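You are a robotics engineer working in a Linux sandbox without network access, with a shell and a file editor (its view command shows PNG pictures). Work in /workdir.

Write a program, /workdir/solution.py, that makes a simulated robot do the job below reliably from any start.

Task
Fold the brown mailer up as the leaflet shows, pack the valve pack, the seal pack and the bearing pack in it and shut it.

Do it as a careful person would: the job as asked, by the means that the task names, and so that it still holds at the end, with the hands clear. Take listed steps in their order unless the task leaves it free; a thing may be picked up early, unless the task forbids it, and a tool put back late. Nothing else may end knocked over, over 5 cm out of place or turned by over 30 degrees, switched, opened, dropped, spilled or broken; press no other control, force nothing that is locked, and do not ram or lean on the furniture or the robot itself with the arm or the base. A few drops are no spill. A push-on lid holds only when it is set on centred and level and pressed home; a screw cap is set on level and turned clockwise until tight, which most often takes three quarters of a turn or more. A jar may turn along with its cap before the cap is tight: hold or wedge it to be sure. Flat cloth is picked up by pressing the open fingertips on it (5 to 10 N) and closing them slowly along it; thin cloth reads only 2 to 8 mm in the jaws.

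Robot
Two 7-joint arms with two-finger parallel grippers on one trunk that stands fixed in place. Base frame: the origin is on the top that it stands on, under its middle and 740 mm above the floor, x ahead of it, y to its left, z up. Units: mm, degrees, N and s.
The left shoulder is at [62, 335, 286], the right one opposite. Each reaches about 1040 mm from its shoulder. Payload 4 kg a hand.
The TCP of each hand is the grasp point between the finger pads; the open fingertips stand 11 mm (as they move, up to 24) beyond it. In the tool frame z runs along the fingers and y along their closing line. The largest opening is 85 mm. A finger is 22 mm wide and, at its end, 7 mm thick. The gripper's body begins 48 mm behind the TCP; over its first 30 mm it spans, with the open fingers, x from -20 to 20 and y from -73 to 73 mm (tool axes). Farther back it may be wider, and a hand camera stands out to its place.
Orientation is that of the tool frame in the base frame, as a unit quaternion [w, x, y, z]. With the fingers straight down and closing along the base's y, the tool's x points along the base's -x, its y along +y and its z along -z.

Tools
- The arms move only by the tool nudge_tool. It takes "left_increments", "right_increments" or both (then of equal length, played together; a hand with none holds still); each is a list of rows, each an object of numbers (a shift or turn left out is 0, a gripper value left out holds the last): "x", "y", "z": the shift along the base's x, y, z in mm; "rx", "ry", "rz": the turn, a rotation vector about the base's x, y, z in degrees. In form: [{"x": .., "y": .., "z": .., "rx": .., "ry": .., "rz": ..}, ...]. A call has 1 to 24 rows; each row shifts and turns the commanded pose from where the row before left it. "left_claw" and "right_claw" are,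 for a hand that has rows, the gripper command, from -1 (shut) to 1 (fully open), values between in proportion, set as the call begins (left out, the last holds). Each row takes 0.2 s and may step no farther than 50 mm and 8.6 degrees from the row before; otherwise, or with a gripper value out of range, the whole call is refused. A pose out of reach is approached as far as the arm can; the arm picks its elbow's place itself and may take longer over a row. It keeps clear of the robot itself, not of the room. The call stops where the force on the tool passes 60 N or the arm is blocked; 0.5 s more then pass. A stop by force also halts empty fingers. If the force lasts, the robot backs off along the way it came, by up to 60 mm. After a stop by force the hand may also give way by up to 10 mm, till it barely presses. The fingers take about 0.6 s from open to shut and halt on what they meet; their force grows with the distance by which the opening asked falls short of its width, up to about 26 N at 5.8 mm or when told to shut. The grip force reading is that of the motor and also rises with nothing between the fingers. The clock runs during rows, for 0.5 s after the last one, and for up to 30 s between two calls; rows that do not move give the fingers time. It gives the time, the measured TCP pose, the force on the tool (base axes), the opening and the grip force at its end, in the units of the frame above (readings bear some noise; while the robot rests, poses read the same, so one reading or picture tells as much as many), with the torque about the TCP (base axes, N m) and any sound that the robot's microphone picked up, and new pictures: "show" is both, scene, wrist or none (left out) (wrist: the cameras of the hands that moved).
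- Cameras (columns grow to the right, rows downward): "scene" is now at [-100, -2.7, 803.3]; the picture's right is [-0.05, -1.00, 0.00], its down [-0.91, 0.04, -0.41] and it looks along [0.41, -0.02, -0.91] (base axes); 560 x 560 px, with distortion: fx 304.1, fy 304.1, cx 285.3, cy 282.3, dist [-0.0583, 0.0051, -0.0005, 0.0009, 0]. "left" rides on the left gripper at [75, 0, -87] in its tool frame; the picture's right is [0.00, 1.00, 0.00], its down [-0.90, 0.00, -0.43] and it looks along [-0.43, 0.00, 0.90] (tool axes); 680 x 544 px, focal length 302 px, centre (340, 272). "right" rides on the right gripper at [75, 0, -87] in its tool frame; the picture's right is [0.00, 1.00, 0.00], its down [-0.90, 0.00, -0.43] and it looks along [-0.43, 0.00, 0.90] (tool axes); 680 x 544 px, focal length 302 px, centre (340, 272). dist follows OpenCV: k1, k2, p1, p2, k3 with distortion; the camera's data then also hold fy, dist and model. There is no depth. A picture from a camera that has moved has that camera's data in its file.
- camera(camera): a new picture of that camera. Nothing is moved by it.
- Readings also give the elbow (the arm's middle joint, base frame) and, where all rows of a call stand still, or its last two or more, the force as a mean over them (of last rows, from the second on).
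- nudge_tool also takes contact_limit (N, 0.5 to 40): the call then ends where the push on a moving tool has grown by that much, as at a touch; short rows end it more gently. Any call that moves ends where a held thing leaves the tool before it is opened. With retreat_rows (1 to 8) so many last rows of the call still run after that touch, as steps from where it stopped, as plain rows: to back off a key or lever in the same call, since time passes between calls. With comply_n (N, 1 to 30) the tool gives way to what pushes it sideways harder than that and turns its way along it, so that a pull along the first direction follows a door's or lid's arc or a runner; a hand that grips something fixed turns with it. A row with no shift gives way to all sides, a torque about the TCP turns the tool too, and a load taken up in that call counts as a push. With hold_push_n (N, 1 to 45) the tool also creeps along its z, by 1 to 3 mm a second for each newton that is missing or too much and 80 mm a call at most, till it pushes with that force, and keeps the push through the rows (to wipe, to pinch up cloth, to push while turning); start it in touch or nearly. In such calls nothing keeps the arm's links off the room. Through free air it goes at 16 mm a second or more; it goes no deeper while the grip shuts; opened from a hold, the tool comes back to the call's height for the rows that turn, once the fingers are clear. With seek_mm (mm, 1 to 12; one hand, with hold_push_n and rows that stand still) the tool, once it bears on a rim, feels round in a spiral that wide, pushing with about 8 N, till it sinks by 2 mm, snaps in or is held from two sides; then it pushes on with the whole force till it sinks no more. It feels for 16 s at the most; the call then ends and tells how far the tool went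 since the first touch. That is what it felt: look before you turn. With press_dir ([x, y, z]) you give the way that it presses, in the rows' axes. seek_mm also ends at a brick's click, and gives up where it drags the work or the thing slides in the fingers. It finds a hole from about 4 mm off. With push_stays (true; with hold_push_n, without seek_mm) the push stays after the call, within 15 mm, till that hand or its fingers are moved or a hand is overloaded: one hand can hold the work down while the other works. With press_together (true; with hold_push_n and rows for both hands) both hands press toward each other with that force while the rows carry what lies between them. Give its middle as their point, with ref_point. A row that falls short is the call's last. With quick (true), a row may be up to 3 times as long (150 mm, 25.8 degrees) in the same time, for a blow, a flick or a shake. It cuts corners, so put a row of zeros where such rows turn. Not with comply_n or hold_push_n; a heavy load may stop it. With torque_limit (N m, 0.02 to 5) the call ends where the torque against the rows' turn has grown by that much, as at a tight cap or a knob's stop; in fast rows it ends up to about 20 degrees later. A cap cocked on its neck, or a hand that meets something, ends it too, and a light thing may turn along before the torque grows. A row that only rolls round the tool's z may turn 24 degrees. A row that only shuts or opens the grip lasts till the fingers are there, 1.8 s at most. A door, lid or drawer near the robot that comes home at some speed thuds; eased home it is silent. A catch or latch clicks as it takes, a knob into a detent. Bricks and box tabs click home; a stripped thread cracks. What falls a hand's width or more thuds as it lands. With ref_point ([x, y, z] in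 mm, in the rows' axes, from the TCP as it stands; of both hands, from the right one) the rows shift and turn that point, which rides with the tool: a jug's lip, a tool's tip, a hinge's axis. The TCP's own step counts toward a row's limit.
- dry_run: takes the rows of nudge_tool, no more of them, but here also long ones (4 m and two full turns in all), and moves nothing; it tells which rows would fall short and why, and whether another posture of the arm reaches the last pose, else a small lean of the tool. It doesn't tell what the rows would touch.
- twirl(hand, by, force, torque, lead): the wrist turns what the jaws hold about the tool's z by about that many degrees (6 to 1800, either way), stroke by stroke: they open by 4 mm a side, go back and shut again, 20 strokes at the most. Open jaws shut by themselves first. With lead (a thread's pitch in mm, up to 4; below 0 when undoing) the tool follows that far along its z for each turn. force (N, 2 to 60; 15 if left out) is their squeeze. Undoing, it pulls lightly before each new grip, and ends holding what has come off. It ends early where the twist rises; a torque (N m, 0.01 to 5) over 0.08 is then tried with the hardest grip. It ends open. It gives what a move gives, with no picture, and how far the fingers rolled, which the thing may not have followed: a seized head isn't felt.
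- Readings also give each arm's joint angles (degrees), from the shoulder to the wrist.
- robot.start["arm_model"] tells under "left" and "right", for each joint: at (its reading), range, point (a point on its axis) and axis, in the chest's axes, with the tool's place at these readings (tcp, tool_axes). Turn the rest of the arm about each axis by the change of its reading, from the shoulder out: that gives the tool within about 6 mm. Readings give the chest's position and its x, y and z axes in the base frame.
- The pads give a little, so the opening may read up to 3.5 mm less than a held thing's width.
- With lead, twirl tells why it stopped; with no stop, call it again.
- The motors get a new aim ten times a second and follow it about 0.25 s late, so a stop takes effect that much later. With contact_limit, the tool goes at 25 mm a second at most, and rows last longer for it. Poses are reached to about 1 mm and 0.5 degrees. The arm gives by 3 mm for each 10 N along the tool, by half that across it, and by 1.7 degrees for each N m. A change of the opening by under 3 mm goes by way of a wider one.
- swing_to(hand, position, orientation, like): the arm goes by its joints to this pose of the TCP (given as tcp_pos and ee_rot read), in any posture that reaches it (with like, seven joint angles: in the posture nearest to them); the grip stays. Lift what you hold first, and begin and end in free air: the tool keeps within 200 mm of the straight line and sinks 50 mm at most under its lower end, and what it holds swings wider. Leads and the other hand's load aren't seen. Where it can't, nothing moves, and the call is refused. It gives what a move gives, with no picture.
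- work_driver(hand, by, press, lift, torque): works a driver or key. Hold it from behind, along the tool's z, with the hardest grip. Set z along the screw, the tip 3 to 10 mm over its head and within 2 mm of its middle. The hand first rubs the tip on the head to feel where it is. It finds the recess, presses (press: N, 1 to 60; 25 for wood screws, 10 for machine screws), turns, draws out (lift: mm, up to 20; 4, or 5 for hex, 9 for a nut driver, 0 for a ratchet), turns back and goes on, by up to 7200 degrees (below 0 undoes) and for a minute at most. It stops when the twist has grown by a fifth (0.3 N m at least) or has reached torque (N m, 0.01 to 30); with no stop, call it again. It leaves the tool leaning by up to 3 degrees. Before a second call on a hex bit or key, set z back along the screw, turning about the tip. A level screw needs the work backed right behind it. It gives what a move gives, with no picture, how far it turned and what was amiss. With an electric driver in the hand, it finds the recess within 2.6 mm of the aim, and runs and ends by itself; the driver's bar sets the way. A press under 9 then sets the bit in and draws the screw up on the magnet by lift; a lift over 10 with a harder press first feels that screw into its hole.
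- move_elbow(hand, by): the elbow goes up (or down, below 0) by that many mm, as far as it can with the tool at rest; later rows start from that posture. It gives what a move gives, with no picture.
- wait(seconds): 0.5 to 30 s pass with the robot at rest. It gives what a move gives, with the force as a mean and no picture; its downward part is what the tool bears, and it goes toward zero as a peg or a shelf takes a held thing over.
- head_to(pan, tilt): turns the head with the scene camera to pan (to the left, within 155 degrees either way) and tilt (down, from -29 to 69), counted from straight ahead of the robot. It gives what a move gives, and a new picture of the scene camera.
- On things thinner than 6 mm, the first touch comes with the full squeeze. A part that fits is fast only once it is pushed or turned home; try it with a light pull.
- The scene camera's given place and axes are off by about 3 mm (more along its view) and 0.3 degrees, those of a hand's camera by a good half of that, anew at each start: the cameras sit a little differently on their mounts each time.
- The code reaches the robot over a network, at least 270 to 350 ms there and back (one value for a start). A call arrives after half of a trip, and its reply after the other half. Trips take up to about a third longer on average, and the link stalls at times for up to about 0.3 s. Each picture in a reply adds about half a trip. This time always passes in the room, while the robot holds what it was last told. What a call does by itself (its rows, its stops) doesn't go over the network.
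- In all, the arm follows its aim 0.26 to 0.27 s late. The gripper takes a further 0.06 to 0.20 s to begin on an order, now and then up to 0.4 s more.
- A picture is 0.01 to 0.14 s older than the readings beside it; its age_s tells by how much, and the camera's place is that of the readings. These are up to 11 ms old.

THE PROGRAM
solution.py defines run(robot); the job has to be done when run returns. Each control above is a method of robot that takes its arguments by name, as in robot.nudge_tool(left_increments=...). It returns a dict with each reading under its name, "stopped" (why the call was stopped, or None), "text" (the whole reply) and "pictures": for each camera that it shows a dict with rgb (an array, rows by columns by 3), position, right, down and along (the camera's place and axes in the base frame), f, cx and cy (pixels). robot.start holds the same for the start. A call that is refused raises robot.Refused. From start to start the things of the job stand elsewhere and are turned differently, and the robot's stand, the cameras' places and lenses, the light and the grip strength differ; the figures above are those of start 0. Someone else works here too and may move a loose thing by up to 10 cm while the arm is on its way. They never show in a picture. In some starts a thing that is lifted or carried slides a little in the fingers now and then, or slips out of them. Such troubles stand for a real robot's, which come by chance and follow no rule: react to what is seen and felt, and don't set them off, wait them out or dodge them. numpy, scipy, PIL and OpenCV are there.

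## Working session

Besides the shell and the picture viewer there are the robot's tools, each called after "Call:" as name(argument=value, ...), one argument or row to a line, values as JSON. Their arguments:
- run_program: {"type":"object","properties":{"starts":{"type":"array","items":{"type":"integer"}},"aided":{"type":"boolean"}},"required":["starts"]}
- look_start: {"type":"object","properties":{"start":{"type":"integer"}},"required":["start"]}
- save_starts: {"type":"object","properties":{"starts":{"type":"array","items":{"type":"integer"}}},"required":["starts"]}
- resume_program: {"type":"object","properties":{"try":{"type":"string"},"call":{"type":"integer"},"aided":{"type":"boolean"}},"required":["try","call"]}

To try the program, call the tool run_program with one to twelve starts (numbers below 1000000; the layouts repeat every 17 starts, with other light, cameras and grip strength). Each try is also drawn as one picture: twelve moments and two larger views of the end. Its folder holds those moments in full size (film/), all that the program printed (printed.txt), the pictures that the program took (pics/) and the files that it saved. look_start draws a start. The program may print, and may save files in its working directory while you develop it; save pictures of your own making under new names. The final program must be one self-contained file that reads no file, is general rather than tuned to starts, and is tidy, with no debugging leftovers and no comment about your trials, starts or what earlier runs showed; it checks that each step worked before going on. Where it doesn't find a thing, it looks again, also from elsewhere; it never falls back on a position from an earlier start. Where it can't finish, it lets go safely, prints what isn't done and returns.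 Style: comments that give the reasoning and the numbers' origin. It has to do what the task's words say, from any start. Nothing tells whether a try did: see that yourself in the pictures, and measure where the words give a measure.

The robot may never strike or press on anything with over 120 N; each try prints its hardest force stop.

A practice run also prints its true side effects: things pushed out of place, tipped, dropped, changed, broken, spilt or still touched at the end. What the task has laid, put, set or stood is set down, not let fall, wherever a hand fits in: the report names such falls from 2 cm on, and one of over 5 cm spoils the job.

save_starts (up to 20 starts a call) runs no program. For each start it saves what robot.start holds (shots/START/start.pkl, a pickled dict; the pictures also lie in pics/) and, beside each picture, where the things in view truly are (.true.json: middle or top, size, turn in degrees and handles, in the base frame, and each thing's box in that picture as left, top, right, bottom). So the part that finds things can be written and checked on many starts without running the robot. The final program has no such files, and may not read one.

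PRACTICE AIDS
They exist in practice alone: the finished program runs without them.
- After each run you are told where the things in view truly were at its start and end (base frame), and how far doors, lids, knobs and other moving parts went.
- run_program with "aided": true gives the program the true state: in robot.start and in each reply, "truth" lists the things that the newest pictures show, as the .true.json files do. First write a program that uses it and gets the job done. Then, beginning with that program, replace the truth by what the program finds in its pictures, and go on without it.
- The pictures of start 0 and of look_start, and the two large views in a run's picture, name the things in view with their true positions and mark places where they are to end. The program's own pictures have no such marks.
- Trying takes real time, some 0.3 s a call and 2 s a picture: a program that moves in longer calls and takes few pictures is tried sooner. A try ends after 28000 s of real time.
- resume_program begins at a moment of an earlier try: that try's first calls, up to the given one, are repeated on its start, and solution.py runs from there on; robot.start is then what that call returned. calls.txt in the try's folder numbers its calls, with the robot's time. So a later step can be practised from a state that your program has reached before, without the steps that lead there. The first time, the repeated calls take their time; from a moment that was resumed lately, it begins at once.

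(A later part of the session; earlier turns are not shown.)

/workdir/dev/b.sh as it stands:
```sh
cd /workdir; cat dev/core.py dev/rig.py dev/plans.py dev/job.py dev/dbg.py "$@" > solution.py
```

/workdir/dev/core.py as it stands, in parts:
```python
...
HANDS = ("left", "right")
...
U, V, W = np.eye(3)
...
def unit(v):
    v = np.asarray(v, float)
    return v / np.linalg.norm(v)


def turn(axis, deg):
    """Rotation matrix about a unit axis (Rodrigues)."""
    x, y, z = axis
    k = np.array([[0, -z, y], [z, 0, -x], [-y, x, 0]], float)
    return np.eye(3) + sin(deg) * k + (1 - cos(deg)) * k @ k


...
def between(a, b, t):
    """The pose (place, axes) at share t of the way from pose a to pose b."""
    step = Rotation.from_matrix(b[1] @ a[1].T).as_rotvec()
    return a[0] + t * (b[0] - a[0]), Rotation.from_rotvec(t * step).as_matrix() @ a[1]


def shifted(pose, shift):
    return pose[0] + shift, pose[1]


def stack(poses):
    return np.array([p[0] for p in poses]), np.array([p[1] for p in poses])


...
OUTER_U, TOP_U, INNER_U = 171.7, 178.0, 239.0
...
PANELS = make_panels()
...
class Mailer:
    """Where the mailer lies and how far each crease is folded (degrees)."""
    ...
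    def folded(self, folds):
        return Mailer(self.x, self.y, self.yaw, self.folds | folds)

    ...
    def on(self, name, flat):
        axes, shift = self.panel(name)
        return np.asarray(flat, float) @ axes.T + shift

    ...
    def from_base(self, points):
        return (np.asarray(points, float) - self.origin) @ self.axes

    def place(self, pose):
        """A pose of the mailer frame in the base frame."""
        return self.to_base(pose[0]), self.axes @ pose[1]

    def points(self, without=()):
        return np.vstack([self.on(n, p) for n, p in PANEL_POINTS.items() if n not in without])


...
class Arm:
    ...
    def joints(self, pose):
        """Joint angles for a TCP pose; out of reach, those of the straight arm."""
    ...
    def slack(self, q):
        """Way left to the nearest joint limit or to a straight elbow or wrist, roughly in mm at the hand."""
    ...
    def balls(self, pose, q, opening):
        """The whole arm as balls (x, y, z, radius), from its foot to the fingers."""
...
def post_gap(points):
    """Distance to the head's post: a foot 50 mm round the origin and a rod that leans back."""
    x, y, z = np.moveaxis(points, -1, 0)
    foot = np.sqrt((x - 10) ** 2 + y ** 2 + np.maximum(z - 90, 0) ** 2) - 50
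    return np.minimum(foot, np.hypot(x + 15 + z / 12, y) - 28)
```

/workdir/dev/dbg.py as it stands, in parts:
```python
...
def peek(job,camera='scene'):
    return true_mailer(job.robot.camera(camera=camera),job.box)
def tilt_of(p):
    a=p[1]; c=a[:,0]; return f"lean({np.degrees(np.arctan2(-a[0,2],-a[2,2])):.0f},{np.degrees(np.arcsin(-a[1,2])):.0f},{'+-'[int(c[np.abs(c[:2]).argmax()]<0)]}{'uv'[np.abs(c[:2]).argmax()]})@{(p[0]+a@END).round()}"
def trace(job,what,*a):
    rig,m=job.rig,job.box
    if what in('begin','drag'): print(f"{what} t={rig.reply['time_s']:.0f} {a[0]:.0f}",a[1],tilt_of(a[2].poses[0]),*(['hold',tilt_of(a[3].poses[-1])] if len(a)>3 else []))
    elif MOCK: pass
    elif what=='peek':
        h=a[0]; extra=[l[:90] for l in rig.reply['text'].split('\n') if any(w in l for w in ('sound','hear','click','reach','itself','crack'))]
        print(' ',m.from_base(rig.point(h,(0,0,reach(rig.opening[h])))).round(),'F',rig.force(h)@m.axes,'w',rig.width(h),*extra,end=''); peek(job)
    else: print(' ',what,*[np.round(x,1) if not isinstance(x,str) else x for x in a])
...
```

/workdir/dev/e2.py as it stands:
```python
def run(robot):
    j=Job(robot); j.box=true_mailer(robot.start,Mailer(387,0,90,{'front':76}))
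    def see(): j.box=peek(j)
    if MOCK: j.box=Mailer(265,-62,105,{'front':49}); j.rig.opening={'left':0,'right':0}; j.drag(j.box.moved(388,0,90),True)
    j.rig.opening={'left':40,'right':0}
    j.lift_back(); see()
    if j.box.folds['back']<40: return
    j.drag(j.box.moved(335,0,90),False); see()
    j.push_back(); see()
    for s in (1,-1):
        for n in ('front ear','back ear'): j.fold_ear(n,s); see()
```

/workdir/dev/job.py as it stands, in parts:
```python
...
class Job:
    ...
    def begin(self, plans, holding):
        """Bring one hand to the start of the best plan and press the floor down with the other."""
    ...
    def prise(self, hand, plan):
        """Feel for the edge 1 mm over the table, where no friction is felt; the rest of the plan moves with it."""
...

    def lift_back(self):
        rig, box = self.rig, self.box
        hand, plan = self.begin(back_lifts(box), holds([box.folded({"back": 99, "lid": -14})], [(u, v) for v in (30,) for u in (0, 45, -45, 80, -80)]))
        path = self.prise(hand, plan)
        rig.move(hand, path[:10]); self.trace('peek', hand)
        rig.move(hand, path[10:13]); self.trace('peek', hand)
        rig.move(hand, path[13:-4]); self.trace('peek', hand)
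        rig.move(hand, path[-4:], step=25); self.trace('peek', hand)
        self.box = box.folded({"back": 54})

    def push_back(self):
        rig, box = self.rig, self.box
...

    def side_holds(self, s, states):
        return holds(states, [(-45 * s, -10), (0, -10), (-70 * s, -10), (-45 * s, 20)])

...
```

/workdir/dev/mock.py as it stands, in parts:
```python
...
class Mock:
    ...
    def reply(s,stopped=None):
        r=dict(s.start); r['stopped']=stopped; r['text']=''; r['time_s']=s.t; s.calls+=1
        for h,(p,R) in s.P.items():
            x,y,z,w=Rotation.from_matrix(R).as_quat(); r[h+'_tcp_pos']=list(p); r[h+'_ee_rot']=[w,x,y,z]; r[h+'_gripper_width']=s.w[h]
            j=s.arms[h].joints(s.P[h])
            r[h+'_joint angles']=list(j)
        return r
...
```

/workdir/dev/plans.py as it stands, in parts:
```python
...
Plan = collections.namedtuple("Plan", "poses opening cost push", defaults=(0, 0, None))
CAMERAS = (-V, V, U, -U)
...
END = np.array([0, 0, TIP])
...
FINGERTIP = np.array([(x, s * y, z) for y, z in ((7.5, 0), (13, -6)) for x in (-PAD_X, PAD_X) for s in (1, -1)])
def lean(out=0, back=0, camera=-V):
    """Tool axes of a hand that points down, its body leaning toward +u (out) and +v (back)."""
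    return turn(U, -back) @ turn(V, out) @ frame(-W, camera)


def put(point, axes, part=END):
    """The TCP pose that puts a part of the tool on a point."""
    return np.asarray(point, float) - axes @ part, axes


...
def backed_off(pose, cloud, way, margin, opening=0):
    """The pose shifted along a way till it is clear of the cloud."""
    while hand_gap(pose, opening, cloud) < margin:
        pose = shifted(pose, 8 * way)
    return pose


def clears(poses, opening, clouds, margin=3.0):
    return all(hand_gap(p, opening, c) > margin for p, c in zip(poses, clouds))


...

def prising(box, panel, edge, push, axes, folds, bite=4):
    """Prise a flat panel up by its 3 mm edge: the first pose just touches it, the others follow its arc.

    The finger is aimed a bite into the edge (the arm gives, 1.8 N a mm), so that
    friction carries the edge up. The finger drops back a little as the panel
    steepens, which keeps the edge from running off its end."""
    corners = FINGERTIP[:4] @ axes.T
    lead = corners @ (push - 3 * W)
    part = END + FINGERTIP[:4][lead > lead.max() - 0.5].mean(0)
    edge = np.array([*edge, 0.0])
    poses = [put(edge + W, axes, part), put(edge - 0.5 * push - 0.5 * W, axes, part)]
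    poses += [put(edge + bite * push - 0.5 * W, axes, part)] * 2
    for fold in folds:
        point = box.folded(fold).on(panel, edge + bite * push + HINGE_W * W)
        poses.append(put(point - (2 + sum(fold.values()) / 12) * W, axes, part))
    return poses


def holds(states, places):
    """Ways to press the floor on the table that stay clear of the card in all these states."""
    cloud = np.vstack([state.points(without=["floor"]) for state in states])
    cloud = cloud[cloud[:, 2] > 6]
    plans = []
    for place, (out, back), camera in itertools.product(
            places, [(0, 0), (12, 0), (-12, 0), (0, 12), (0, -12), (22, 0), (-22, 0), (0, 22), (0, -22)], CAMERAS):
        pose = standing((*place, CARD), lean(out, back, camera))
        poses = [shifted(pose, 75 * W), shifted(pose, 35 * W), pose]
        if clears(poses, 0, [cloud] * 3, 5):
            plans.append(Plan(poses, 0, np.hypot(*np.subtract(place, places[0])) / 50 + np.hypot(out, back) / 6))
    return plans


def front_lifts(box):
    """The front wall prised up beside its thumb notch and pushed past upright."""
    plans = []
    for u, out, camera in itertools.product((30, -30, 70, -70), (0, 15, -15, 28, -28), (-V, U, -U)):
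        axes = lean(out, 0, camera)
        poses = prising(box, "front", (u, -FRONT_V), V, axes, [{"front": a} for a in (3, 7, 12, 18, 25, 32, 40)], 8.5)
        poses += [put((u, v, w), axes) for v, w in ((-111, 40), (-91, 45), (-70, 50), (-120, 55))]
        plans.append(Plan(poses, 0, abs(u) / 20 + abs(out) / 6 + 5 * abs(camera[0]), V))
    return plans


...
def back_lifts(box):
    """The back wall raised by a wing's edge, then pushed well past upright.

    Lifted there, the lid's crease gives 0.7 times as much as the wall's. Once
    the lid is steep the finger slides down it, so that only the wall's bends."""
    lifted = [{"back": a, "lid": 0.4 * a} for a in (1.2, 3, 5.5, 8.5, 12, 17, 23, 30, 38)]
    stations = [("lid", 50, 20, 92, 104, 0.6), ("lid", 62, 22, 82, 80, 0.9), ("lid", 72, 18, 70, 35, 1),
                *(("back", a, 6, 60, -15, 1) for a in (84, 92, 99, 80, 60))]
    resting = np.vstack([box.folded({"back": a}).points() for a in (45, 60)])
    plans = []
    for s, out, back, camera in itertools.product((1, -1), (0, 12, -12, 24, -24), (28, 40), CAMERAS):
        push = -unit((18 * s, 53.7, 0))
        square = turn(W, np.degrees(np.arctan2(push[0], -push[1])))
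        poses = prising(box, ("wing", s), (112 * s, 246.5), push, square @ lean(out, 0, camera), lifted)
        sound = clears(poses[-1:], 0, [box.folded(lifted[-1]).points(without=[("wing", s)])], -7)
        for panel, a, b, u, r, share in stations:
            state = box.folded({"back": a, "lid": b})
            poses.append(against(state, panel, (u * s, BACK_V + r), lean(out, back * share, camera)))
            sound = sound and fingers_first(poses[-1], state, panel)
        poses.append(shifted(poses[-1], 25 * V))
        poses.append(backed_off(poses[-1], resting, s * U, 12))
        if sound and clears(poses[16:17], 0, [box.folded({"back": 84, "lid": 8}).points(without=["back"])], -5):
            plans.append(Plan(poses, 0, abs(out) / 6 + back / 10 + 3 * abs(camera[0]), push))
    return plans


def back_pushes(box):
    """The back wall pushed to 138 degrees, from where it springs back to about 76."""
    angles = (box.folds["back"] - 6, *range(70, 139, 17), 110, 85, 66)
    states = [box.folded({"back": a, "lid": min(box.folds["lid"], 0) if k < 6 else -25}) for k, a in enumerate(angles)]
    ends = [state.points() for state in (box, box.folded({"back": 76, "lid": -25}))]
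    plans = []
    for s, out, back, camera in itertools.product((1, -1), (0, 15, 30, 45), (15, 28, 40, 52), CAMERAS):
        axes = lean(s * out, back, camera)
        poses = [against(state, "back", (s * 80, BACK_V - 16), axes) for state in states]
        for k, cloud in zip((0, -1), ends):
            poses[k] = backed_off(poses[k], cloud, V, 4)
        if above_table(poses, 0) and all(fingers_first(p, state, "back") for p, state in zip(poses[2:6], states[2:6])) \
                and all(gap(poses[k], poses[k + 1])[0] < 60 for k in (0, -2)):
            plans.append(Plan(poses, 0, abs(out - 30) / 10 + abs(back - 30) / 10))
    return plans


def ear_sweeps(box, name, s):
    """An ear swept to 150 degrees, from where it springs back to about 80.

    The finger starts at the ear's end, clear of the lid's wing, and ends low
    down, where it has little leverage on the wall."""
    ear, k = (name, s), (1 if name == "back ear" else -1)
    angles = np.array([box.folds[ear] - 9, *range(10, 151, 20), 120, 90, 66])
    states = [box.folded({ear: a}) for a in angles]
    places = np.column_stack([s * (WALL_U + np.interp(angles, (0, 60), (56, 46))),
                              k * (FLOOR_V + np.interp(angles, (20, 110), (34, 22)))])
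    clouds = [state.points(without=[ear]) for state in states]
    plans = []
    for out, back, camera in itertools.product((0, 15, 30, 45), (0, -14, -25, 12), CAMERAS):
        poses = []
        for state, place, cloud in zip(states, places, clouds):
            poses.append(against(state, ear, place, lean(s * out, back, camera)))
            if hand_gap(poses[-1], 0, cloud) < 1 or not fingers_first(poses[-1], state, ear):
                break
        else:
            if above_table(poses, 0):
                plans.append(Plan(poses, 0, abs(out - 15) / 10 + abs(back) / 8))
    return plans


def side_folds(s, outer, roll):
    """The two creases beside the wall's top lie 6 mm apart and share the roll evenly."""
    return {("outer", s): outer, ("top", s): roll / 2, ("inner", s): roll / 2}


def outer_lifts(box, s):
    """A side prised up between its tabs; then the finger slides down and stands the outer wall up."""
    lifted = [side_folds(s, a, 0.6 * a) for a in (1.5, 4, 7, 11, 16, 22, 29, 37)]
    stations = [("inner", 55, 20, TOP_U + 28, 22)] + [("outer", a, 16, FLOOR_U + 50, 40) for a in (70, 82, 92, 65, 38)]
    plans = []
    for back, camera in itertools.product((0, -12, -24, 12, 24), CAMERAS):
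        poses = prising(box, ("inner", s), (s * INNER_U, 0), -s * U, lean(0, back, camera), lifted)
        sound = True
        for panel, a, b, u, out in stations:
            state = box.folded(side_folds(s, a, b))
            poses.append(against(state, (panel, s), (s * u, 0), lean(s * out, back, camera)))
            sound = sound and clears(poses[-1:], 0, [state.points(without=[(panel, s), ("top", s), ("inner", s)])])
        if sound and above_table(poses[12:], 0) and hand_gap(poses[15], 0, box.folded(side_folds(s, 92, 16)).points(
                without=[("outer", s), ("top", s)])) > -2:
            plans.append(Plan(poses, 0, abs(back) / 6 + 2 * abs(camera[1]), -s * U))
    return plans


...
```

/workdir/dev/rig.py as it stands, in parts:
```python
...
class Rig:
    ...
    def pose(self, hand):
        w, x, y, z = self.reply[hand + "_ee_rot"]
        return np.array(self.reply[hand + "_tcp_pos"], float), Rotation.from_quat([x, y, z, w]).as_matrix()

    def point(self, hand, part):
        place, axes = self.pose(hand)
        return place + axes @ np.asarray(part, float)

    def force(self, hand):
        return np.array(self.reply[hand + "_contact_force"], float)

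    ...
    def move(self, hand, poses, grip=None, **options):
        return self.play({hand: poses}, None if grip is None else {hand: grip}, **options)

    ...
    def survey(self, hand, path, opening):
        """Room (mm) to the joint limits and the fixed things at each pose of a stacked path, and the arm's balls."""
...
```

```bash
cd /workdir && python3 - <<'EOF'
p=open('dev/plans.py').read()
p=p.replace('''*(("back", a, 6, 60, -15, 1) for a in (84, 92, 99, 80, 60))]''','''*(("back", a, 6, 60, -15, 1) for a in (84, 92, 99, 80)), ("lid", 64, 4, 75, 40, 1), ("lid", 52, 2, 92, 95, 0.7)]''')
p=p.replace('''        poses.append(shifted(poses[-1], 25 * V))
        poses.append(backed_off(poses[-1], resting, s * U, 12))
''','''        poses.append(backed_off(between(poses[-1], poses[12], 0.7), resting, unit((s, 0.3, 0.6)), 12))
''')
open('dev/plans.py','w').write(p)
EOF
sh dev/b.sh dev/e2.py; python3 dev/mock.py 12 2>&1 | grep -v '^ '
```

```text
drag t=0 26 left lean(-0,-41,-u)@[ 35. -86.  24.]
begin t=23 18 left lean(-11,4,+v)@[122. 255.   3.] hold lean(-0,-22,-v)@[45. 30.  7.]
drag t=45 27 left lean(-0,-14,-u)@[ 35. -74.  31.]
WHY the arms find no way to work together plans 18 holds 32 ranked {'left': (2, 32), 'right': (2, 32)} pairs 0
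WHY left lean(-0,-10,-u)@[ 35. -80.  75.] [132.3 209.5  20.8  72.2] can leave True
WHY right lean(-0,-0,-v)@[-270.   15.  306.] [116.9 209.5  25.  306.1] can leave True
Traceback (most recent call last):
Trouble: the arms find no way to work together
```

```bash
cd /workdir && cat > dev/t4.py <<'EOF'
import time,pickle,sys
MOCK=True
for f in ('core','rig','plans','job','dbg'): exec(open(f'dev/{f}.py').read())
class R: start=pickle.load(open('shots/12/start.pkl','rb'))
j=Job(R); rig=j.rig
def explain(P,b,n=8,hands=HANDS):
  for h in hands:
    rows=[]
    for p in P:
        path=stack([b.place(q) for q in p.poses]); room,balls=rig.survey(h,path,p.opening); arm=rig.arms[h]
        q=arm.joints(path); sl=arm.slack(q); pg=(post_gap(balls[:,6:,:3])-balls[:,6:,3]).min(1)
        rows.append((room.min(),f'{h} {tilt_of(p.poses[0])} {tilt_of(p.poses[-1])} slack {sl.min():.0f}@{sl.argmin()} post {pg.min():.0f}@{pg.argmin()} room {room.min():.0f}@{room.argmin()}'))
    for r in sorted(rows,reverse=True)[:n]: print(r[1])
exec(sys.argv[1])
EOF
python3 dev/t4.py "
b=Mailer(335,0,90,{'front':76,'back':54}); explain(back_pushes(b),b,18,['left'])"
```

```text
left lean(-53,27,-v)@[-80. 134.  25.] lean(-53,27,-v)@[-80. 114.  39.] slack 45@8 post 31@0 room 31@0
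left lean(-58,34,-v)@[-80. 108.  27.] lean(-58,34,-v)@[-80.  98.  39.] slack 36@8 post 25@0 room 25@0
left lean(-43,43,-u)@[-80. 148.  27.] lean(-43,43,-u)@[-80. 137.  39.] slack 86@8 post -24@0 room -24@0
left lean(-43,43,+u)@[-80. 148.  27.] lean(-43,43,+u)@[-80. 137.  39.] slack 49@5 post -24@0 room -24@0
left lean(-24,50,-u)@[-80. 148.  27.] lean(-24,50,-u)@[-80. 136.  39.] slack 134@0 post -59@0 room -59@0
left lean(-24,50,+u)@[-80. 148.  27.] lean(-24,50,+u)@[-80. 136.  39.] slack 68@6 post -59@0 room -59@0
left lean(-0,52,-u)@[ 80. 148.  27.] lean(-0,52,-u)@[ 80. 135.  40.] slack 11@4 post -60@1 room -60@1
left lean(-0,52,+u)@[ 80. 148.  27.] lean(-0,52,+u)@[ 80. 135.  40.] slack 11@4 post -60@1 room -60@1
left lean(-0,52,+v)@[-80. 123.  28.] lean(-0,52,+v)@[-80. 112.  40.] slack 139@5 post -61@0 room -61@0
left lean(-0,52,+v)@[ 80. 123.  28.] lean(-0,52,+v)@[ 80. 112.  40.] slack 11@4 post -64@0 room -64@0
left lean(24,50,-u)@[ 80. 148.  27.] lean(24,50,-u)@[ 80. 136.  39.] slack -69@4 post -78@7 room -78@7
left lean(24,50,+u)@[ 80. 148.  27.] lean(24,50,+u)@[ 80. 136.  39.] slack -69@4 post -78@7 room -78@7
left lean(-0,52,-u)@[-80. 148.  27.] lean(-0,52,-u)@[-80. 135.  40.] slack 138@5 post -78@0 room -78@0
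left lean(-0,52,+u)@[-80. 148.  27.] lean(-0,52,+u)@[-80. 135.  40.] slack 97@2 post -78@0 room -78@0
left lean(58,34,-v)@[ 80. 108.  27.] lean(58,34,-v)@[80. 98. 39.] slack -175@1 post 104@0 room -175@1
left lean(53,27,-v)@[ 80. 134.  25.] lean(53,27,-v)@[ 80. 114.  39.] slack -175@0 post 96@0 room -175@0
left lean(43,43,-u)@[ 80. 148.  27.] lean(43,43,-u)@[ 80. 137.  39.] slack -175@3 post -105@6 room -175@3
left lean(43,43,+u)@[ 80. 148.  27.] lean(43,43,+u)@[ 80. 137.  39.] slack -175@3 post -105@6 room -175@3
```

```bash
cd /workdir && python3 - <<'EOF'
p=open('dev/plans.py').read()
a=p.index('def back_pushes'); b=p.index('def ear_sweeps')
p=p[:a]+p[b:]
p=p.replace('''*(("back", a, 6, 60, -15, 1) for a in (84, 92, 99, 80)), ("lid", 64, 4, 75, 40, 1), ("lid", 52, 2, 92, 95, 0.7)]''','''*(("back", a, min(6, 92 - a), 60, -15, 1) for a in (84, 97, 110, 123, 136, 110, 88)),
                ("lid", 78, -12, 75, 40, 1), ("lid", 72, -18, 92, 95, 0.7)]''')
p=p.replace('''resting = np.vstack([box.folded({"back": a}).points() for a in (45, 60)])''','''resting = np.vstack([box.folded({"back": 76, "lid": a}).points() for a in (-28, -14, 0)])''')
p=p.replace("(0, 22), (0, -22)], CAMERAS)","(0, 22), (0, -22), (0, -36)], CAMERAS)")
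open('dev/plans.py','w').write(p)
p=open('dev/job.py').read()
a=p.index('    def lift_back'); b=p.index('    def side_holds')
p=p[:a]+'''    def lift_back(self):
        rig, box = self.rig, self.box
        hand, plan = self.begin(back_lifts(box), holds([box.folded({"back": 136, "lid": -45})], [(u, v) for v in (26,) for u in (0, 45, -45, 80, -80)]))
        path = self.prise(hand, plan)
        rig.move(hand, path[:10]); self.trace('peek', hand)
        rig.move(hand, path[10:13]); self.trace('peek', hand)
        rig.move(hand, path[13:-5], rest=8); self.trace('peek', hand)
        rig.move(hand, path[-5:], step=30); self.trace('peek', hand)
        self.box = box.folded({"back": 76, "lid": -15})

'''+p[b:]
open('dev/job.py','w').write(p)
p=open('dev/e2.py').read()
p=p.replace("    j.push_back(); see()\n","")
open('dev/e2.py','w').write(p)
EOF
sh dev/b.sh dev/e2.py; python3 dev/mock.py 12 2>&1 | grep -v '^ '
```

```text
drag t=0 26 left lean(-0,-41,-u)@[ 35. -86.  24.]
WHY the arms find no way to work together plans 28 holds 0 ranked {'left': (15, 0), 'right': (15, 0)} pairs 0
WHY left lean(-0,-10,-u)@[ 35. -80.  75.] [112.1 234.1  20.8  72.2] can leave True
WHY right lean(-0,-0,-v)@[-270.   68.  306.] [116.9 234.1  25.  306.1] can leave True
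Traceback (most recent call last):
Trouble: the arms find no way to work together
```

```bash
cd /workdir && python3 dev/t4.py "
for a,l in ((136,-45),(132,-48),(128,-45)):
  b=Mailer(335,0,90,{'front':76,'back':a,'lid':l})
  for v in (26,15):
   for lb in (-22,-30,-36,-42):
    print(a,l,v,lb,[tuple(round(hand_gap(standing((45,v,3),lean(0,lb,c)),0,b.on(n,PANEL_POINTS[n]))) for n in ('front','back','lid')) for c in CAMERAS])"
```

```text
136 -45 26 -22 [(12, -4, -12), (25, -4, -6), (15, -6, -13), (15, -6, -13)]
136 -45 26 -30 [(3, 0, 0), (11, 0, -6), (1, -7, -12), (1, -7, -12)]
136 -45 26 -36 [(6, 3, 3), (1, 3, -18), (-3, -4, -7), (-3, -4, -7)]
136 -45 26 -42 [(12, 6, 6), (-4, 6, -8), (-7, -1, -1), (-7, -1, -1)]
136 -45 15 -22 [(16, 6, -5), (23, 6, -6), (4, -1, -12), (4, -1, -12)]
136 -45 15 -30 [(10, 10, 10), (12, 10, -15), (-5, 3, -6), (-5, 3, -6)]
136 -45 15 -36 [(16, 12, 12), (7, 12, -11), (-10, 5, 0), (-10, 5, 0)]
136 -45 15 -42 [(17, 14, 14), (3, 14, -1), (-12, 8, 8), (-12, 8, 8)]
132 -48 26 -22 [(12, 0, -2), (25, 0, -4), (15, -4, -9), (15, -4, -9)]
132 -48 26 -30 [(3, 5, 5), (11, 5, -17), (1, -3, -9), (1, -3, -9)]
132 -48 26 -36 [(6, 8, 8), (1, 8, -6), (-3, 1, -1), (-3, 1, -1)]
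132 -48 26 -42 [(12, 10, 10), (-4, 10, 5), (-7, 4, 4), (-7, 4, 4)]
132 -48 15 -22 [(16, 10, 5), (23, 10, -9), (4, 3, -11), (4, 3, -11)]
132 -48 15 -30 [(10, 14, 14), (12, 14, -8), (-5, 7, 0), (-5, 7, 0)]
132 -48 15 -36 [(16, 16, 16), (7, 16, 3), (-10, 10, 9), (-10, 10, 9)]
132 -48 15 -42 [(17, 19, 19), (3, 19, 16), (-12, 12, 12), (-12, 12, 12)]
128 -45 26 -22 [(12, 4, 0), (25, 4, -5), (15, -3, -9), (15, -3, -9)]
128 -45 26 -30 [(3, 9, 9), (11, 9, -12), (1, 2, -4), (1, 2, -4)]
128 -45 26 -36 [(6, 12, 12), (1, 12, -2), (-3, 5, 1), (-3, 5, 1)]
128 -45 26 -42 [(12, 15, 15), (-4, 15, 10), (-7, 8, 7), (-7, 8, 7)]
128 -45 15 -22 [(16, 14, 10), (23, 14, -15), (4, 5, -6), (4, 5, -6)]
128 -45 15 -30 [(10, 18, 18), (12, 18, -6), (-5, 10, 4), (-5, 10, 4)]
128 -45 15 -36 [(16, 21, 21), (7, 21, 5), (-10, 14, 12), (-10, 14, 12)]
128 -45 15 -42 [(17, 23, 23), (3, 23, 20), (-12, 16, 16), (-12, 16, 16)]
```

```bash
cd /workdir && sed -i 's/for a in (84, 97, 110, 123, 136, 110, 88))/for a in (84, 97, 110, 123, 134, 110, 88))/' dev/plans.py && sed -i 's/box.folded({"back": 136, "lid": -45})\], \[(u, v) for v in (26,)/box.folded({"back": 134, "lid": -48})], [(u, v) for v in (25,)/' dev/job.py && sh dev/b.sh dev/e2.py; python3 dev/mock.py 12 2>&1 | grep -v '^ '
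```

```text
drag t=0 26 left lean(-0,-41,-u)@[ 35. -86.  24.]
WHY the arms find no way to work together plans 28 holds 0 ranked {'left': (15, 0), 'right': (15, 0)} pairs 0
WHY left lean(-0,-10,-u)@[ 35. -80.  75.] [112.1 234.1  20.8  72.2] can leave True
WHY right lean(-0,-0,-v)@[-270.   68.  306.] [116.9 234.1  25.  306.1] can leave True
Traceback (most recent call last):
Trouble: the arms find no way to work together
```

```bash
cd /workdir && python3 - <<'EOF'
p=open('dev/plans.py').read()
p=p.replace('''        poses = [shifted(pose, 75 * W), shifted(pose, 35 * W), pose]
        if clears(poses, 0, [cloud] * 3, 5):
            plans.append(Plan(poses, 0,''','''        if clears([pose, shifted(pose, 12 * W)], 0, [cloud] * 2, 2):
            plans.append(Plan([pose], 0,''')
open('dev/plans.py','w').write(p)
EOF
sh dev/b.sh dev/e2.py; python3 dev/mock.py 12 2>&1 | grep -v '^ '
```

```text
drag t=0 26 left lean(-0,-41,-u)@[ 35. -86.  24.]
begin t=23 15 left lean(-11,4,+v)@[122. 255.   3.] hold lean(-0,-36,-v)@[ 0. 25.  9.]
drag t=47 27 left lean(-0,-14,-u)@[ 35. -74.  31.]
begin t=62 27 left lean(15,-0,-v)@[158. -99.  28.] hold lean(-0,-0,-v)@[-70. -10.   3.]
begin t=75 36 left lean(32,-21,-v)@[156. 114.  25.] hold lean(-0,-0,-v)@[-70. -10.   3.]
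begin t=83 27 right lean(-15,-0,-u)@[-158. -101.   28.] hold lean(-0,-0,-v)@[ 45. -10.   3.]
begin t=95 36 right lean(-32,-21,+v)@[-156.  114.   25.] hold lean(-0,-0,-v)@[ 45. -10.   3.]
start 12 sim 106 calls 46 pics 6 cpu 15.5
```

Call:
resume_program(
  try="019_start12",
  call=23,
  aided=true,
)

```text
start 12: the program ran to its end; ended at 82 s after 15 calls; force stops 0; side effects: spares mailer is still touched; picture: runs/020_start12/film.png
truly, at the start (base frame, mm): brown mailer middle [265.0, -62.0, 2.0], turned 105.0 degrees; valve pack middle [279.0, -392.0, 10.0], turned 102.0 degrees; brown mailer inside top [262.0, -63.0, 3.0], turned 105.0 degrees; seal pack middle [171.0, -310.0, 9.0], turned 112.0 degrees; bearing pack middle [71.0, 183.0, 9.0], turned 96.0 degrees; brown mailer left inner wall middle [320.0, -264.0, 2.0], turned to 0.0 degrees (shut 90.0, open 0.0); brown mailer front wall middle [360.0, -36.0, 2.0], turned to 0.0 degrees (shut 90.0, open 0.0); brown mailer left front ear middle [394.0, -167.0, 2.0], turned to -0.0 degrees (shut 90.0, open 0.0); brown mailer left wall top middle [311.0, -231.0, 2.0], turned to 0.0 degrees (shut 90.0, open 0.0); brown mailer left outer wall middle [302.0, -197.0, 2.0], turned to 0.0 degrees (shut 90.0, open 0.0); brown mailer right front ear middle [324.0, 93.0, 2.0], turned to -0.0 degrees (shut 90.0, open 0.0); brown mailer left back ear middle [207.0, -217.0, 2.0], turned to 0.0 degrees (shut 90.0, open 0.0)
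truly, at the end (base frame, mm): brown mailer middle [388.0, 1.0, 2.0], turned 90.0 degrees; valve pack middle [279.0, -392.0, 10.0], turned 102.0 degrees; brown mailer inside top [384.0, 1.0, 3.0], turned 90.0 degrees; seal pack middle [171.0, -310.0, 9.0], turned 112.0 degrees; bearing pack middle [71.0, 183.0, 9.0], turned 96.0 degrees; brown mailer front wall middle [462.0, 1.0, 32.0], turned to 76.0 degrees (shut 90.0, open 0.0); brown mailer back wall middle [290.0, 2.0, 2.0], turned to 0.2 degrees (shut 90.0, open 0.0); brown mailer right outer wall middle [389.0, 141.0, 2.0], turned to 0.0 degrees (shut 90.0, open 0.0); brown mailer left outer wall middle [387.0, -139.0, 2.0], turned to 0.3 degrees (shut 90.0, open 0.0); brown mailer right front ear middle [463.0, 136.0, 31.0], turned to -1.0 degrees (shut 90.0, open 0.0); brown mailer left front ear middle [462.0, -134.0, 31.0], turned to -1.0 degrees (shut 90.0, open 0.0); brown mailer right back ear middle [292.0, 137.0, 2.0], turned to 0.0 degrees (shut 90.0, open 0.0); brown mailer left back ear middle [290.0, -133.0, 2.0], turned to 0.5 degrees (shut 90.0, open 0.0); brown mailer right wall top middle [389.0, 176.0, 2.0], turned to 0.0 degrees (shut 90.0, open 0.0); brown mailer right lid wing middle [193.0, 123.0, 7.0], turned to 0.3 degrees (shut 90.0, open 0.0); brown mailer left wall top middle [387.0, -173.0, 2.0], turned to -0.0 degrees (shut 90.0, open 0.0)
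truly, parts that move: brown mailer left inner wall turns from 90 (shut) to 0 (open) degrees: 0 at the start, 0 to 0 on the way, -0 at the end; brown mailer front wall turns from 90 (shut) to 0 (open) degrees: 0 at the start, 0 to 137.7 on the way, 76 at the end; brown mailer left front ear turns from 90 (shut) to 0 (open) degrees: -0 at the start, -4.3 to -0 on the way, -1 at the end; brown mailer left wall top turns from 90 (shut) to 0 (open) degrees: 0 at the start, 0 to 0 on the way, -0 at the end; brown mailer left outer wall turns from 90 (shut) to 0 (open) degrees: 0 at the start, 0 to 0.6 on the way, 0.3 at the end; brown mailer right front ear turns from 90 (shut) to 0 (open) degrees: -0 at the start, -4.3 to -0 on the way, -1 at the end; brown mailer left back ear turns from 90 (shut) to 0 (open) degrees: 0 at the start, 0 to 0.5 on the way, 0.5 at the end; brown mailer back wall turns from 90 (shut) to 0 (open) degrees: 0 at the start, -0.4 to 0.2 on the way, 0.2 at the end
   T X=388 Y=1 fe+=-1 fe-=-1 front=76 yaw=90
begin t=50 14 left lean(-11,4,+v)@[122. 255.   3.] hold lean(-0,-36,-v)@[ 0. 25.  9.]
  edge -1.1
  bite [2.7 8.4 0.5]
  [122. 193. 127.] F [ 1.4 -0.3 -0.9] w 0.0   T 
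  [69. 99. 97.] F [-0.3  1.  -0.1] w 0.0   T lid=5
  [61. 39. 41.] F [ 0.1 -0.4  0.5] w 0.0   T 
  [166. 201. 157.] F [ 0.2 -0.5  0.2] w 0.0   T 
   T
```

```bash
cd /workdir && cat runs/020_start12/calls.txt | tr '\n' ';' | cut -c 520-; cat > dev/e3.py <<'EOF'
def run(robot):
    j=Job(robot); rig=j.rig; m=j.box=Mailer(388,1,90,{'front':76}); h='left'
    def rep(t): print(t,m.from_base(rig.point(h,END)).round(1),'F',rig.force(h)@m.axes,rig.reply['stopped'],end=''); peek(j,'right' if t<3 else 'scene')
    plan=[p for p in back_lifts(m) if tilt_of(p.poses[0]).startswith('lean(-11,4,+v)@[122')][0]
    push=m.axes@plan.push
    late=(rig.pose(h)[0]-m.place(plan.poses[0])[0])@push
    P=[shifted(m.place(p),(late-2)*push) for p in plan.poses]
    rig.move(h,[shifted(P[1],2*push),P[2]],rest=2); rep(9)
    for k,(a,b) in enumerate(((4,7),(7,9),(9,11),(11,13))):
        rig.move(h,P[a:b],step=5,hold_push_n=5,press_dir=push.tolist()); rep(k+3)
    print(rig.reply['text'][-400:])
EOF
sh dev/b.sh dev/e3.py
```

```text
udge_tool;28 65.3 s nudge_tool;29 67.0 s nudge_tool;30 69.9 s nudge_tool;31 70.3 s camera;32 72.8 s nudge_tool;33 73.1 s camera;34 77.0 s nudge_tool;35 77.4 s camera;36 80.5 s nudge_tool;37 80.8 s camera;38 81.4 s camera;
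```

Call:
resume_program(
  try="020_start12",
  call=28,
  aided=true,
)

```text
start 12: the program ran to its end; ended at 83 s after 10 calls; force stops 0; side effects: spares mailer is still touched; picture: runs/021_start12/film.png
truly, at the start (base frame, mm): brown mailer middle [265.0, -62.0, 2.0], turned 105.0 degrees; valve pack middle [279.0, -392.0, 10.0], turned 102.0 degrees; brown mailer inside top [262.0, -63.0, 3.0], turned 105.0 degrees; seal pack middle [171.0, -310.0, 9.0], turned 112.0 degrees; bearing pack middle [71.0, 183.0, 9.0], turned 96.0 degrees; brown mailer left inner wall middle [320.0, -264.0, 2.0], turned to 0.0 degrees (shut 90.0, open 0.0); brown mailer front wall middle [360.0, -36.0, 2.0], turned to 0.0 degrees (shut 90.0, open 0.0); brown mailer left front ear middle [394.0, -167.0, 2.0], turned to -0.0 degrees (shut 90.0, open 0.0); brown mailer left wall top middle [311.0, -231.0, 2.0], turned to 0.0 degrees (shut 90.0, open 0.0); brown mailer left outer wall middle [302.0, -197.0, 2.0], turned to 0.0 degrees (shut 90.0, open 0.0); brown mailer right front ear middle [324.0, 93.0, 2.0], turned to -0.0 degrees (shut 90.0, open 0.0); brown mailer left back ear middle [207.0, -217.0, 2.0], turned to 0.0 degrees (shut 90.0, open 0.0)
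truly, at the end (base frame, mm): brown mailer middle [388.0, 1.0, 2.0], turned 90.0 degrees; valve pack middle [279.0, -392.0, 10.0], turned 102.0 degrees; brown mailer inside top [384.0, 1.0, 3.0], turned 90.0 degrees; seal pack middle [171.0, -310.0, 9.0], turned 112.0 degrees; bearing pack middle [71.0, 183.0, 9.0], turned 96.0 degrees; brown mailer front wall middle [462.0, 1.0, 32.0], turned to 76.0 degrees (shut 90.0, open 0.0); brown mailer back wall middle [290.0, 2.0, 2.0], turned to 0.5 degrees (shut 90.0, open 0.0); brown mailer right outer wall middle [389.0, 141.0, 2.0], turned to 0.0 degrees (shut 90.0, open 0.0); brown mailer left outer wall middle [387.0, -139.0, 2.0], turned to 0.3 degrees (shut 90.0, open 0.0); brown mailer right lid wing middle [192.0, 123.0, 2.0], turned to 1.2 degrees (shut 90.0, open 0.0); brown mailer right front ear middle [463.0, 136.0, 31.0], turned to -1.0 degrees (shut 90.0, open 0.0); brown mailer left front ear middle [462.0, -134.0, 31.0], turned to -1.0 degrees (shut 90.0, open 0.0); brown mailer right back ear middle [292.0, 137.0, 2.0], turned to 0.0 degrees (shut 90.0, open 0.0); brown mailer left back ear middle [291.0, -133.0, 2.0], turned to 0.5 degrees (shut 90.0, open 0.0); brown mailer right wall top middle [389.0, 176.0, 2.0], turned to 0.0 degrees (shut 90.0, open 0.0); brown mailer left wall top middle [387.0, -173.0, 2.0], turned to -0.0 degrees (shut 90.0, open 0.0)
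truly, parts that move: brown mailer left inner wall turns from 90 (shut) to 0 (open) degrees: 0 at the start, 0 to 0 on the way, -0 at the end; brown mailer front wall turns from 90 (shut) to 0 (open) degrees: 0 at the start, 0 to 76.1 on the way, 76 at the end; brown mailer left front ear turns from 90 (shut) to 0 (open) degrees: -0 at the start, -1 to -0 on the way, -1 at the end; brown mailer left wall top turns from 90 (shut) to 0 (open) degrees: 0 at the start, 0 to 0 on the way, -0 at the end; brown mailer left outer wall turns from 90 (shut) to 0 (open) degrees: 0 at the start, 0 to 0.3 on the way, 0.3 at the end; brown mailer right front ear turns from 90 (shut) to 0 (open) degrees: -0 at the start, -1 to -0 on the way, -1 at the end; brown mailer left back ear turns from 90 (shut) to 0 (open) degrees: 0 at the start, 0 to 0.5 on the way, 0.5 at the end; brown mailer back wall turns from 90 (shut) to 0 (open) degrees: -0.4 at the start, -0.4 to 4.2 on the way, 0.5 at the end
9 [122.6 255.7   1.1] F [1.4 4.8 1.1] None   T X=388 Y=1 fe+=-1 fe-=-1 front=76 yaw=90
3 [122.8 254.4  21.3] F [1.4 4.5 0.2] None   T back=4 lid=3 w+=2
4 [122.5 248.2  45.6] F [ 0.3 -0.3 -0.5] None   T back=0 lid=-1
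5 [117.7 218.8  82.8] F [ 1.6  0.4 -1. ] None   T 
6 [110.8 163.1 125.9] F [ 0.3  0.3 -0.6] None   T 
essing with: 38
right_torque: [-0.15, 0.29, 0.06]
right_gripper_width: 0.2
right_gripper_force: 17.2
right_joint angles: [33.8, 61.1, 0.9, 71.2, -20.2, 80.0, -23.7]
right_elbow: [369.3, -128.6, 487.3]
left joints allow a turn about the tool's z of: [120.0, -300.0]
chest position: [0.2, -0.1, 285.9]
chest axes: [[1.0, 0.0, 0.0005], [0.0, 1.0, 0.0], [-0.0005, 0.0, 1.0]]
head pan, tilt: [-14.4, 68.8]
```

```bash
cd /workdir && python3 - <<'EOF'
p=open('dev/plans.py').read()
a=p.index('def prising'); b=p.index('def holds')
p=p[:a]+'''def prising(box, panel, edge, push, axes, bite, stages):
    """Prise a flat panel up by its 3 mm edge: the first pose just touches it, the others follow its arc.

    The finger is aimed a bite into the edge (the arm gives, 1.8 N a mm), so that
    friction carries the edge up. Each stage gives the folds, how far the finger
    has leant back and how far the edge has ridden up this ramp."""
    corners = FINGERTIP[:4] @ axes.T
    lead = corners @ (push - 3 * W)
    part = END + FINGERTIP[:4][lead > lead.max() - 0.5].mean(0)
    edge = np.array([*edge, 0.0])
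    poses = [put(edge + W, axes, part), put(edge - 0.5 * push - 0.5 * W, axes, part)]
    poses += [put(edge + bite * push - 0.5 * W, axes, part)] * 2
    for folds, ramp, ride in stages:
        point = box.folded(folds).on(panel, edge + bite * push)
        poses.append(put(point, turn(PANELS[next(iter(folds))][2], -ramp) @ axes, part - (0, 0, ride)))
    return poses


'''+p[b:]
p=p.replace('''V, axes, [{"front": a} for a in (3, 7, 12, 18, 25, 32, 40)], 8.5)''','''V, axes, 8.5, [({"front": a}, 0, 0.5 + a / 12) for a in (3, 7, 12, 18, 25, 32, 40)])''')
p=p.replace('''    lifted = [{"back": a, "lid": 0.4 * a} for a in (1.2, 3, 5.5, 8.5, 12, 17, 23, 30, 38)]
    stations = [("lid", 50, 20, 92, 104, 0.6), ("lid", 62, 22, 82, 80, 0.9), ("lid", 72, 18, 70, 35, 1),''','''    stages = [({"back": a, "lid": min(0.8 * a, 11)}, ramp, ride) for a, ramp, ride in [
        (1, 1, 0.5), (2, 8, 0.5), (3.2, 16, 0.5), (4.6, 24, 1), (7, 28, 4), (11, 28, 9), (17, 28, 14), (26, 28, 19), (37, 28, 22)]]
    stations = [("lid", 50, 12, 92, 90, 1), ("lid", 62, 12, 82, 65, 1), ("lid", 72, 10, 70, 30, 1),''')
p=p.replace('''square @ lean(out, 0, camera), lifted)
        sound = clears(poses[-1:], 0, [box.folded(lifted[-1]).points(without=[("wing", s)])], -7)''','''square @ lean(out, 0, camera), 4.5, stages)
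        sound = clears(poses[-1:], 0, [box.folded(stages[-1][0]).points(without=[("wing", s)])], -7)''')
p=p.replace('''    lifted = [side_folds(s, a, 0.6 * a) for a in (1.5, 4, 7, 11, 16, 22, 29, 37)]''','''    stages = [(side_folds(s, a, min(a, 20)), ramp, ride) for a, ramp, ride in [
        (1.3, 1, 0.5), (2.6, 8, 0.5), (4.2, 16, 0.5), (6.5, 24, 1), (10, 28, 4), (16, 28, 9), (25, 28, 14), (37, 28, 18)]]''')
p=p.replace('''lean(0, back, camera), lifted)''','''lean(0, back, camera), 4.5, stages)''')
p=p.replace('''[("inner", 55, 20, TOP_U + 28, 22)]''','''[("inner", 55, 20, TOP_U + 28, 32)]''')
open('dev/plans.py','w').write(p)
EOF
cat > dev/e3.py <<'EOF'
def run(robot):
    j=Job(robot); rig=j.rig; m=j.box=Mailer(388,1,90,{'front':76}); h='left'
    def rep(t): print(t,m.from_base(rig.point(h,END)).round(1),'F',rig.force(h)@m.axes,rig.reply['stopped'],end=''); peek(j)
    plan=[p for p in back_lifts(m) if tilt_of(p.poses[0]).startswith('lean(-11,4,+v)@[122')][0]
    push=m.axes@plan.push
    late=(rig.pose(h)[0]-m.place(plan.poses[0])[0])@push
    P=[shifted(m.place(p),late*push) for p in plan.poses]
    rig.move(h,[P[1],P[1],P[2],P[2]]); rep(9)
    for k,(a,b) in enumerate(((4,7),(7,9),(9,11),(11,13),(13,16),(16,18))):
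        rig.move(h,P[a:b]); rep(k)
    rig.move(h,P[18:-5],rest=8); rep('over')
    rig.move(h,P[-5:],step=30); rep('off')
EOF
sh dev/b.sh dev/e3.py; python3 dev/t4.py "
b=Mailer(388,0,90,{'front':76}); P=back_lifts(b); print(len(P)); explain(P,b,6,['left'])
p=[p for p in P if tilt_of(p.poses[0]).startswith('lean(-11,4,+v)@[122')][0]; print([tilt_of(q) for q in p.poses])"
```

```text
10
left lean(-23,-7,-v)@[-109.  259.    4.] lean(-25,20,-v)@[-110.  191.  116.] slack 72@8 post 10@8 room 10@8
left lean(-23,-7,+v)@[-109.  259.    4.] lean(-25,20,+v)@[-110.  191.  116.] slack 102@25 post 10@8 room 10@8
left lean(-23,-7,+v)@[-109.  259.    4.] lean(-24,18,+v)@[-117.  194.  119.] slack 98@25 post 10@8 room 10@8
left lean(-0,-0,-u)@[-114.  254.    1.] lean(-0,28,-u)@[-133.  190.  122.] slack 73@2 post -12@8 room -12@8
left lean(-0,-0,+u)@[-114.  254.    1.] lean(-0,28,+u)@[-133.  190.  122.] slack 5@2 post -12@8 room -12@8
left lean(-0,-0,-u)@[114. 254.   1.] lean(0,28,-u)@[133. 190. 122.] slack -19@6 post -7@8 room -19@6Traceback (most recent call last):
  File "/workdir/dev/t4.py", line 14, in <module>
    exec(sys.argv[1])
    ~~~~^^^^^^^^^^^^^
  File "<string>", line 3, in <module>
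IndexError: list index out of range
```

```bash
cd /workdir && python3 - <<'EOF'
p=open('dev/plans.py').read()
p=p.replace('''        sound = clears(poses[-1:], 0, [box.folded(stages[-1][0]).points(without=[("wing", s)])], -7)''','''        sound = True''')
open('dev/plans.py','w').write(p)
EOF
sh dev/b.sh dev/e3.py; python3 dev/t4.py "
b=Mailer(388,0,90,{'front':76}); P=back_lifts(b); print(len(P)); explain(P,b,6,['left'])
p=[p for p in P if tilt_of(p.poses[0]).startswith('lean(-11,4,+v)@[122')][0]; print([tilt_of(q) for q in p.poses])"
```

```text
34
left lean(-23,-7,-v)@[-109.  259.    4.] lean(-25,20,-v)@[-110.  191.  116.] slack 72@8 post 10@8 room 10@8
left lean(-23,-7,+v)@[-109.  259.    4.] lean(-25,20,+v)@[-110.  191.  116.] slack 102@25 post 10@8 room 10@8
left lean(-23,-7,+v)@[-109.  259.    4.] lean(-24,18,+v)@[-117.  194.  119.] slack 98@25 post 10@8 room 10@8
left lean(-11,-4,-v)@[-109.  259.    3.] lean(-13,25,-v)@[-119.  191.  118.] slack 58@8 post -2@8 room -2@8
left lean(-11,-4,+v)@[-109.  259.    3.] lean(-13,25,+v)@[-119.  191.  118.] slack 127@25 post -2@8 room -2@8
left lean(-11,-4,+v)@[-109.  259.    3.] lean(-12,22,+v)@[-126.  194.  121.] slack 121@20 post -2@8 room -2@8
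['lean(-11,4,+v)@[122. 255.   3.]', 'lean(-11,4,+v)@[123. 255.   1.]', 'lean(-11,4,+v)@[121. 250.   1.]', 'lean(-11,4,+v)@[121. 250.   1.]', 'lean(-11,5,+v)@[121. 250.   6.]', 'lean(-12,12,+v)@[121. 250.   9.]', 'lean(-12,19,+v)@[121. 250.  14.]', 'lean(-13,27,+v)@[121. 249.  19.]', 'lean(-13,31,+v)@[122. 245.  27.]', 'lean(-13,31,+v)@[123. 238.  40.]', 'lean(-13,31,+v)@[124. 228.  57.]', 'lean(-13,31,+v)@[125. 212.  78.]', 'lean(-13,31,+v)@[125. 190. 101.]', 'lean(-14,27,+v)@[ 92. 164. 121.]', 'lean(-14,27,+v)@[ 82. 126. 116.]', 'lean(-14,27,+v)@[ 70. 102.  89.]', 'lean(-14,27,+v)@[60. 84. 48.]', 'lean(-14,27,+v)@[60. 72. 50.]', 'lean(-14,27,+v)@[60. 60. 50.]', 'lean(-14,27,+v)@[60. 47. 46.]', 'lean(-14,27,+v)@[60. 38. 40.]', 'lean(-14,27,+v)@[60. 60. 50.]', 'lean(-14,27,+v)@[60. 80. 49.]', 'lean(-14,27,+v)@[ 75. 112.  92.]', 'lean(-13,19,+v)@[ 92. 164. 122.]', 'lean(-14,28,+v)@[149. 192. 127.]']
```

```bash
cd /workdir && python3 dev/t4.py "
b=Mailer(388,0,90,{'front':76}); P=[p for p in back_lifts(b) if p.poses[0][0][0]>0]; explain(P,b,8,['left'])"; sh dev/b.sh dev/e2.py; python3 dev/mock.py 12 2>&1 | grep -v '^ '
```

```text
left lean(-11,4,-v)@[122. 255.   3.] lean(-14,30,-v)@[142. 189. 125.] slack 32@5 post -17@8 room -17@8
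left lean(-11,4,+v)@[122. 255.   3.] lean(-14,30,+v)@[142. 189. 125.] slack 32@5 post -17@8 room -17@8
left lean(-11,4,+v)@[122. 255.   3.] lean(-14,28,+v)@[149. 192. 127.] slack 32@5 post -17@8 room -17@8
left lean(-0,-0,-u)@[114. 254.   1.] lean(0,28,-u)@[133. 190. 122.] slack -19@6 post -7@8 room -19@6
left lean(-0,-0,-v)@[115. 257.   1.] lean(0,28,-v)@[127. 188. 118.] slack -20@6 post 23@8 room -20@6
left lean(-0,-0,+v)@[115. 257.   1.] lean(0,28,+v)@[127. 188. 118.] slack -20@6 post 23@8 room -20@6
left lean(-0,-0,+v)@[115. 257.   1.] lean(-0,25,+v)@[134. 191. 121.] slack -20@6 post 23@8 room -20@6
left lean(-23,7,-v)@[122. 255.   4.] lean(-27,31,-v)@[158. 194. 134.] slack 62@16 post -69@8 room -69@8
drag t=0 26 left lean(-0,-41,-u)@[ 35. -86.  24.]
WHY the arms find no way to work together plans 34 holds 3 ranked {'left': (3, 3), 'right': (3, 3)} pairs 0
WHY left lean(-0,-10,-u)@[ 35. -80.  75.] [112.1 234.1  20.8  72.2] can leave True
WHY right lean(-0,-0,-v)@[-270.   68.  306.] [116.9 234.1  25.  306.1] can leave True
Traceback (most recent call last):
Trouble: the arms find no way to work together
```

```bash
cd /workdir && sed -i 's/itertools.product((1, -1), (0, 12, -12, 24, -24), (28, 40), CAMERAS)/itertools.product((1, -1), (0, 6, -6, 13, -13, 24, -24), (28, 40), CAMERAS)/' dev/plans.py && python3 dev/t4.py "
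b=Mailer(388,0,90,{'front':76}); P=[p for p in back_lifts(b) if p.poses[0][0][0]>0]; explain(P,b,4,['left'])"
cat > dev/e3.py <<'EOF'
def run(robot):
    j=Job(robot); rig=j.rig; m=j.box=Mailer(388,1,90,{'front':76}); h='left'
    def rep(t): print(t,m.from_base(rig.point(h,END)).round(1),'F',rig.force(h)@m.axes,rig.reply['stopped'],end=''); peek(j)
    plan=[p for p in back_lifts(m) if tilt_of(p.poses[0]).startswith('lean(-6,2,+v)@[122')][0]
    rig.move(h,[shifted(rig.aim[h],8*V@m.axes.T+5*W)])
    rig.move(h,[m.place(shifted(plan.poses[0],6*W-7*plan.push))])
    P=j.prise(h,plan); P=[None]*3+P
    for k,(a,b) in enumerate(((4,7),(7,9),(9,11),(11,13),(13,16),(16,18))):
        rig.move(h,P[a:b]); rep(k)
    rig.move(h,P[18:-5],rest=8); rep('over')
    rig.move(h,P[-5:],step=30); rep('off')
EOF
sh dev/b.sh dev/e3.py
```

```text
left lean(-6,2,-v)@[123. 255.   2.] lean(-7,29,-v)@[141. 188. 124.] slack 3@6 post 10@13 room 3@6
left lean(-6,2,+v)@[123. 255.   2.] lean(-7,29,+v)@[141. 188. 124.] slack 3@6 post 10@13 room 3@6
left lean(-6,2,+v)@[123. 255.   2.] lean(-7,27,+v)@[147. 192. 127.] slack 3@6 post 16@8 room 3@6
left lean(-0,-0,-u)@[114. 254.   1.] lean(0,28,-u)@[133. 190. 122.] slack -19@6 post -7@8 room -19@6
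```

```bash
cd /workdir && sed -i "s/lean(-6,2,+v)@\[122/lean(-6,2,+v)@[123/" dev/e3.py && sh dev/b.sh dev/e3.py
```

```text
(no output)
```

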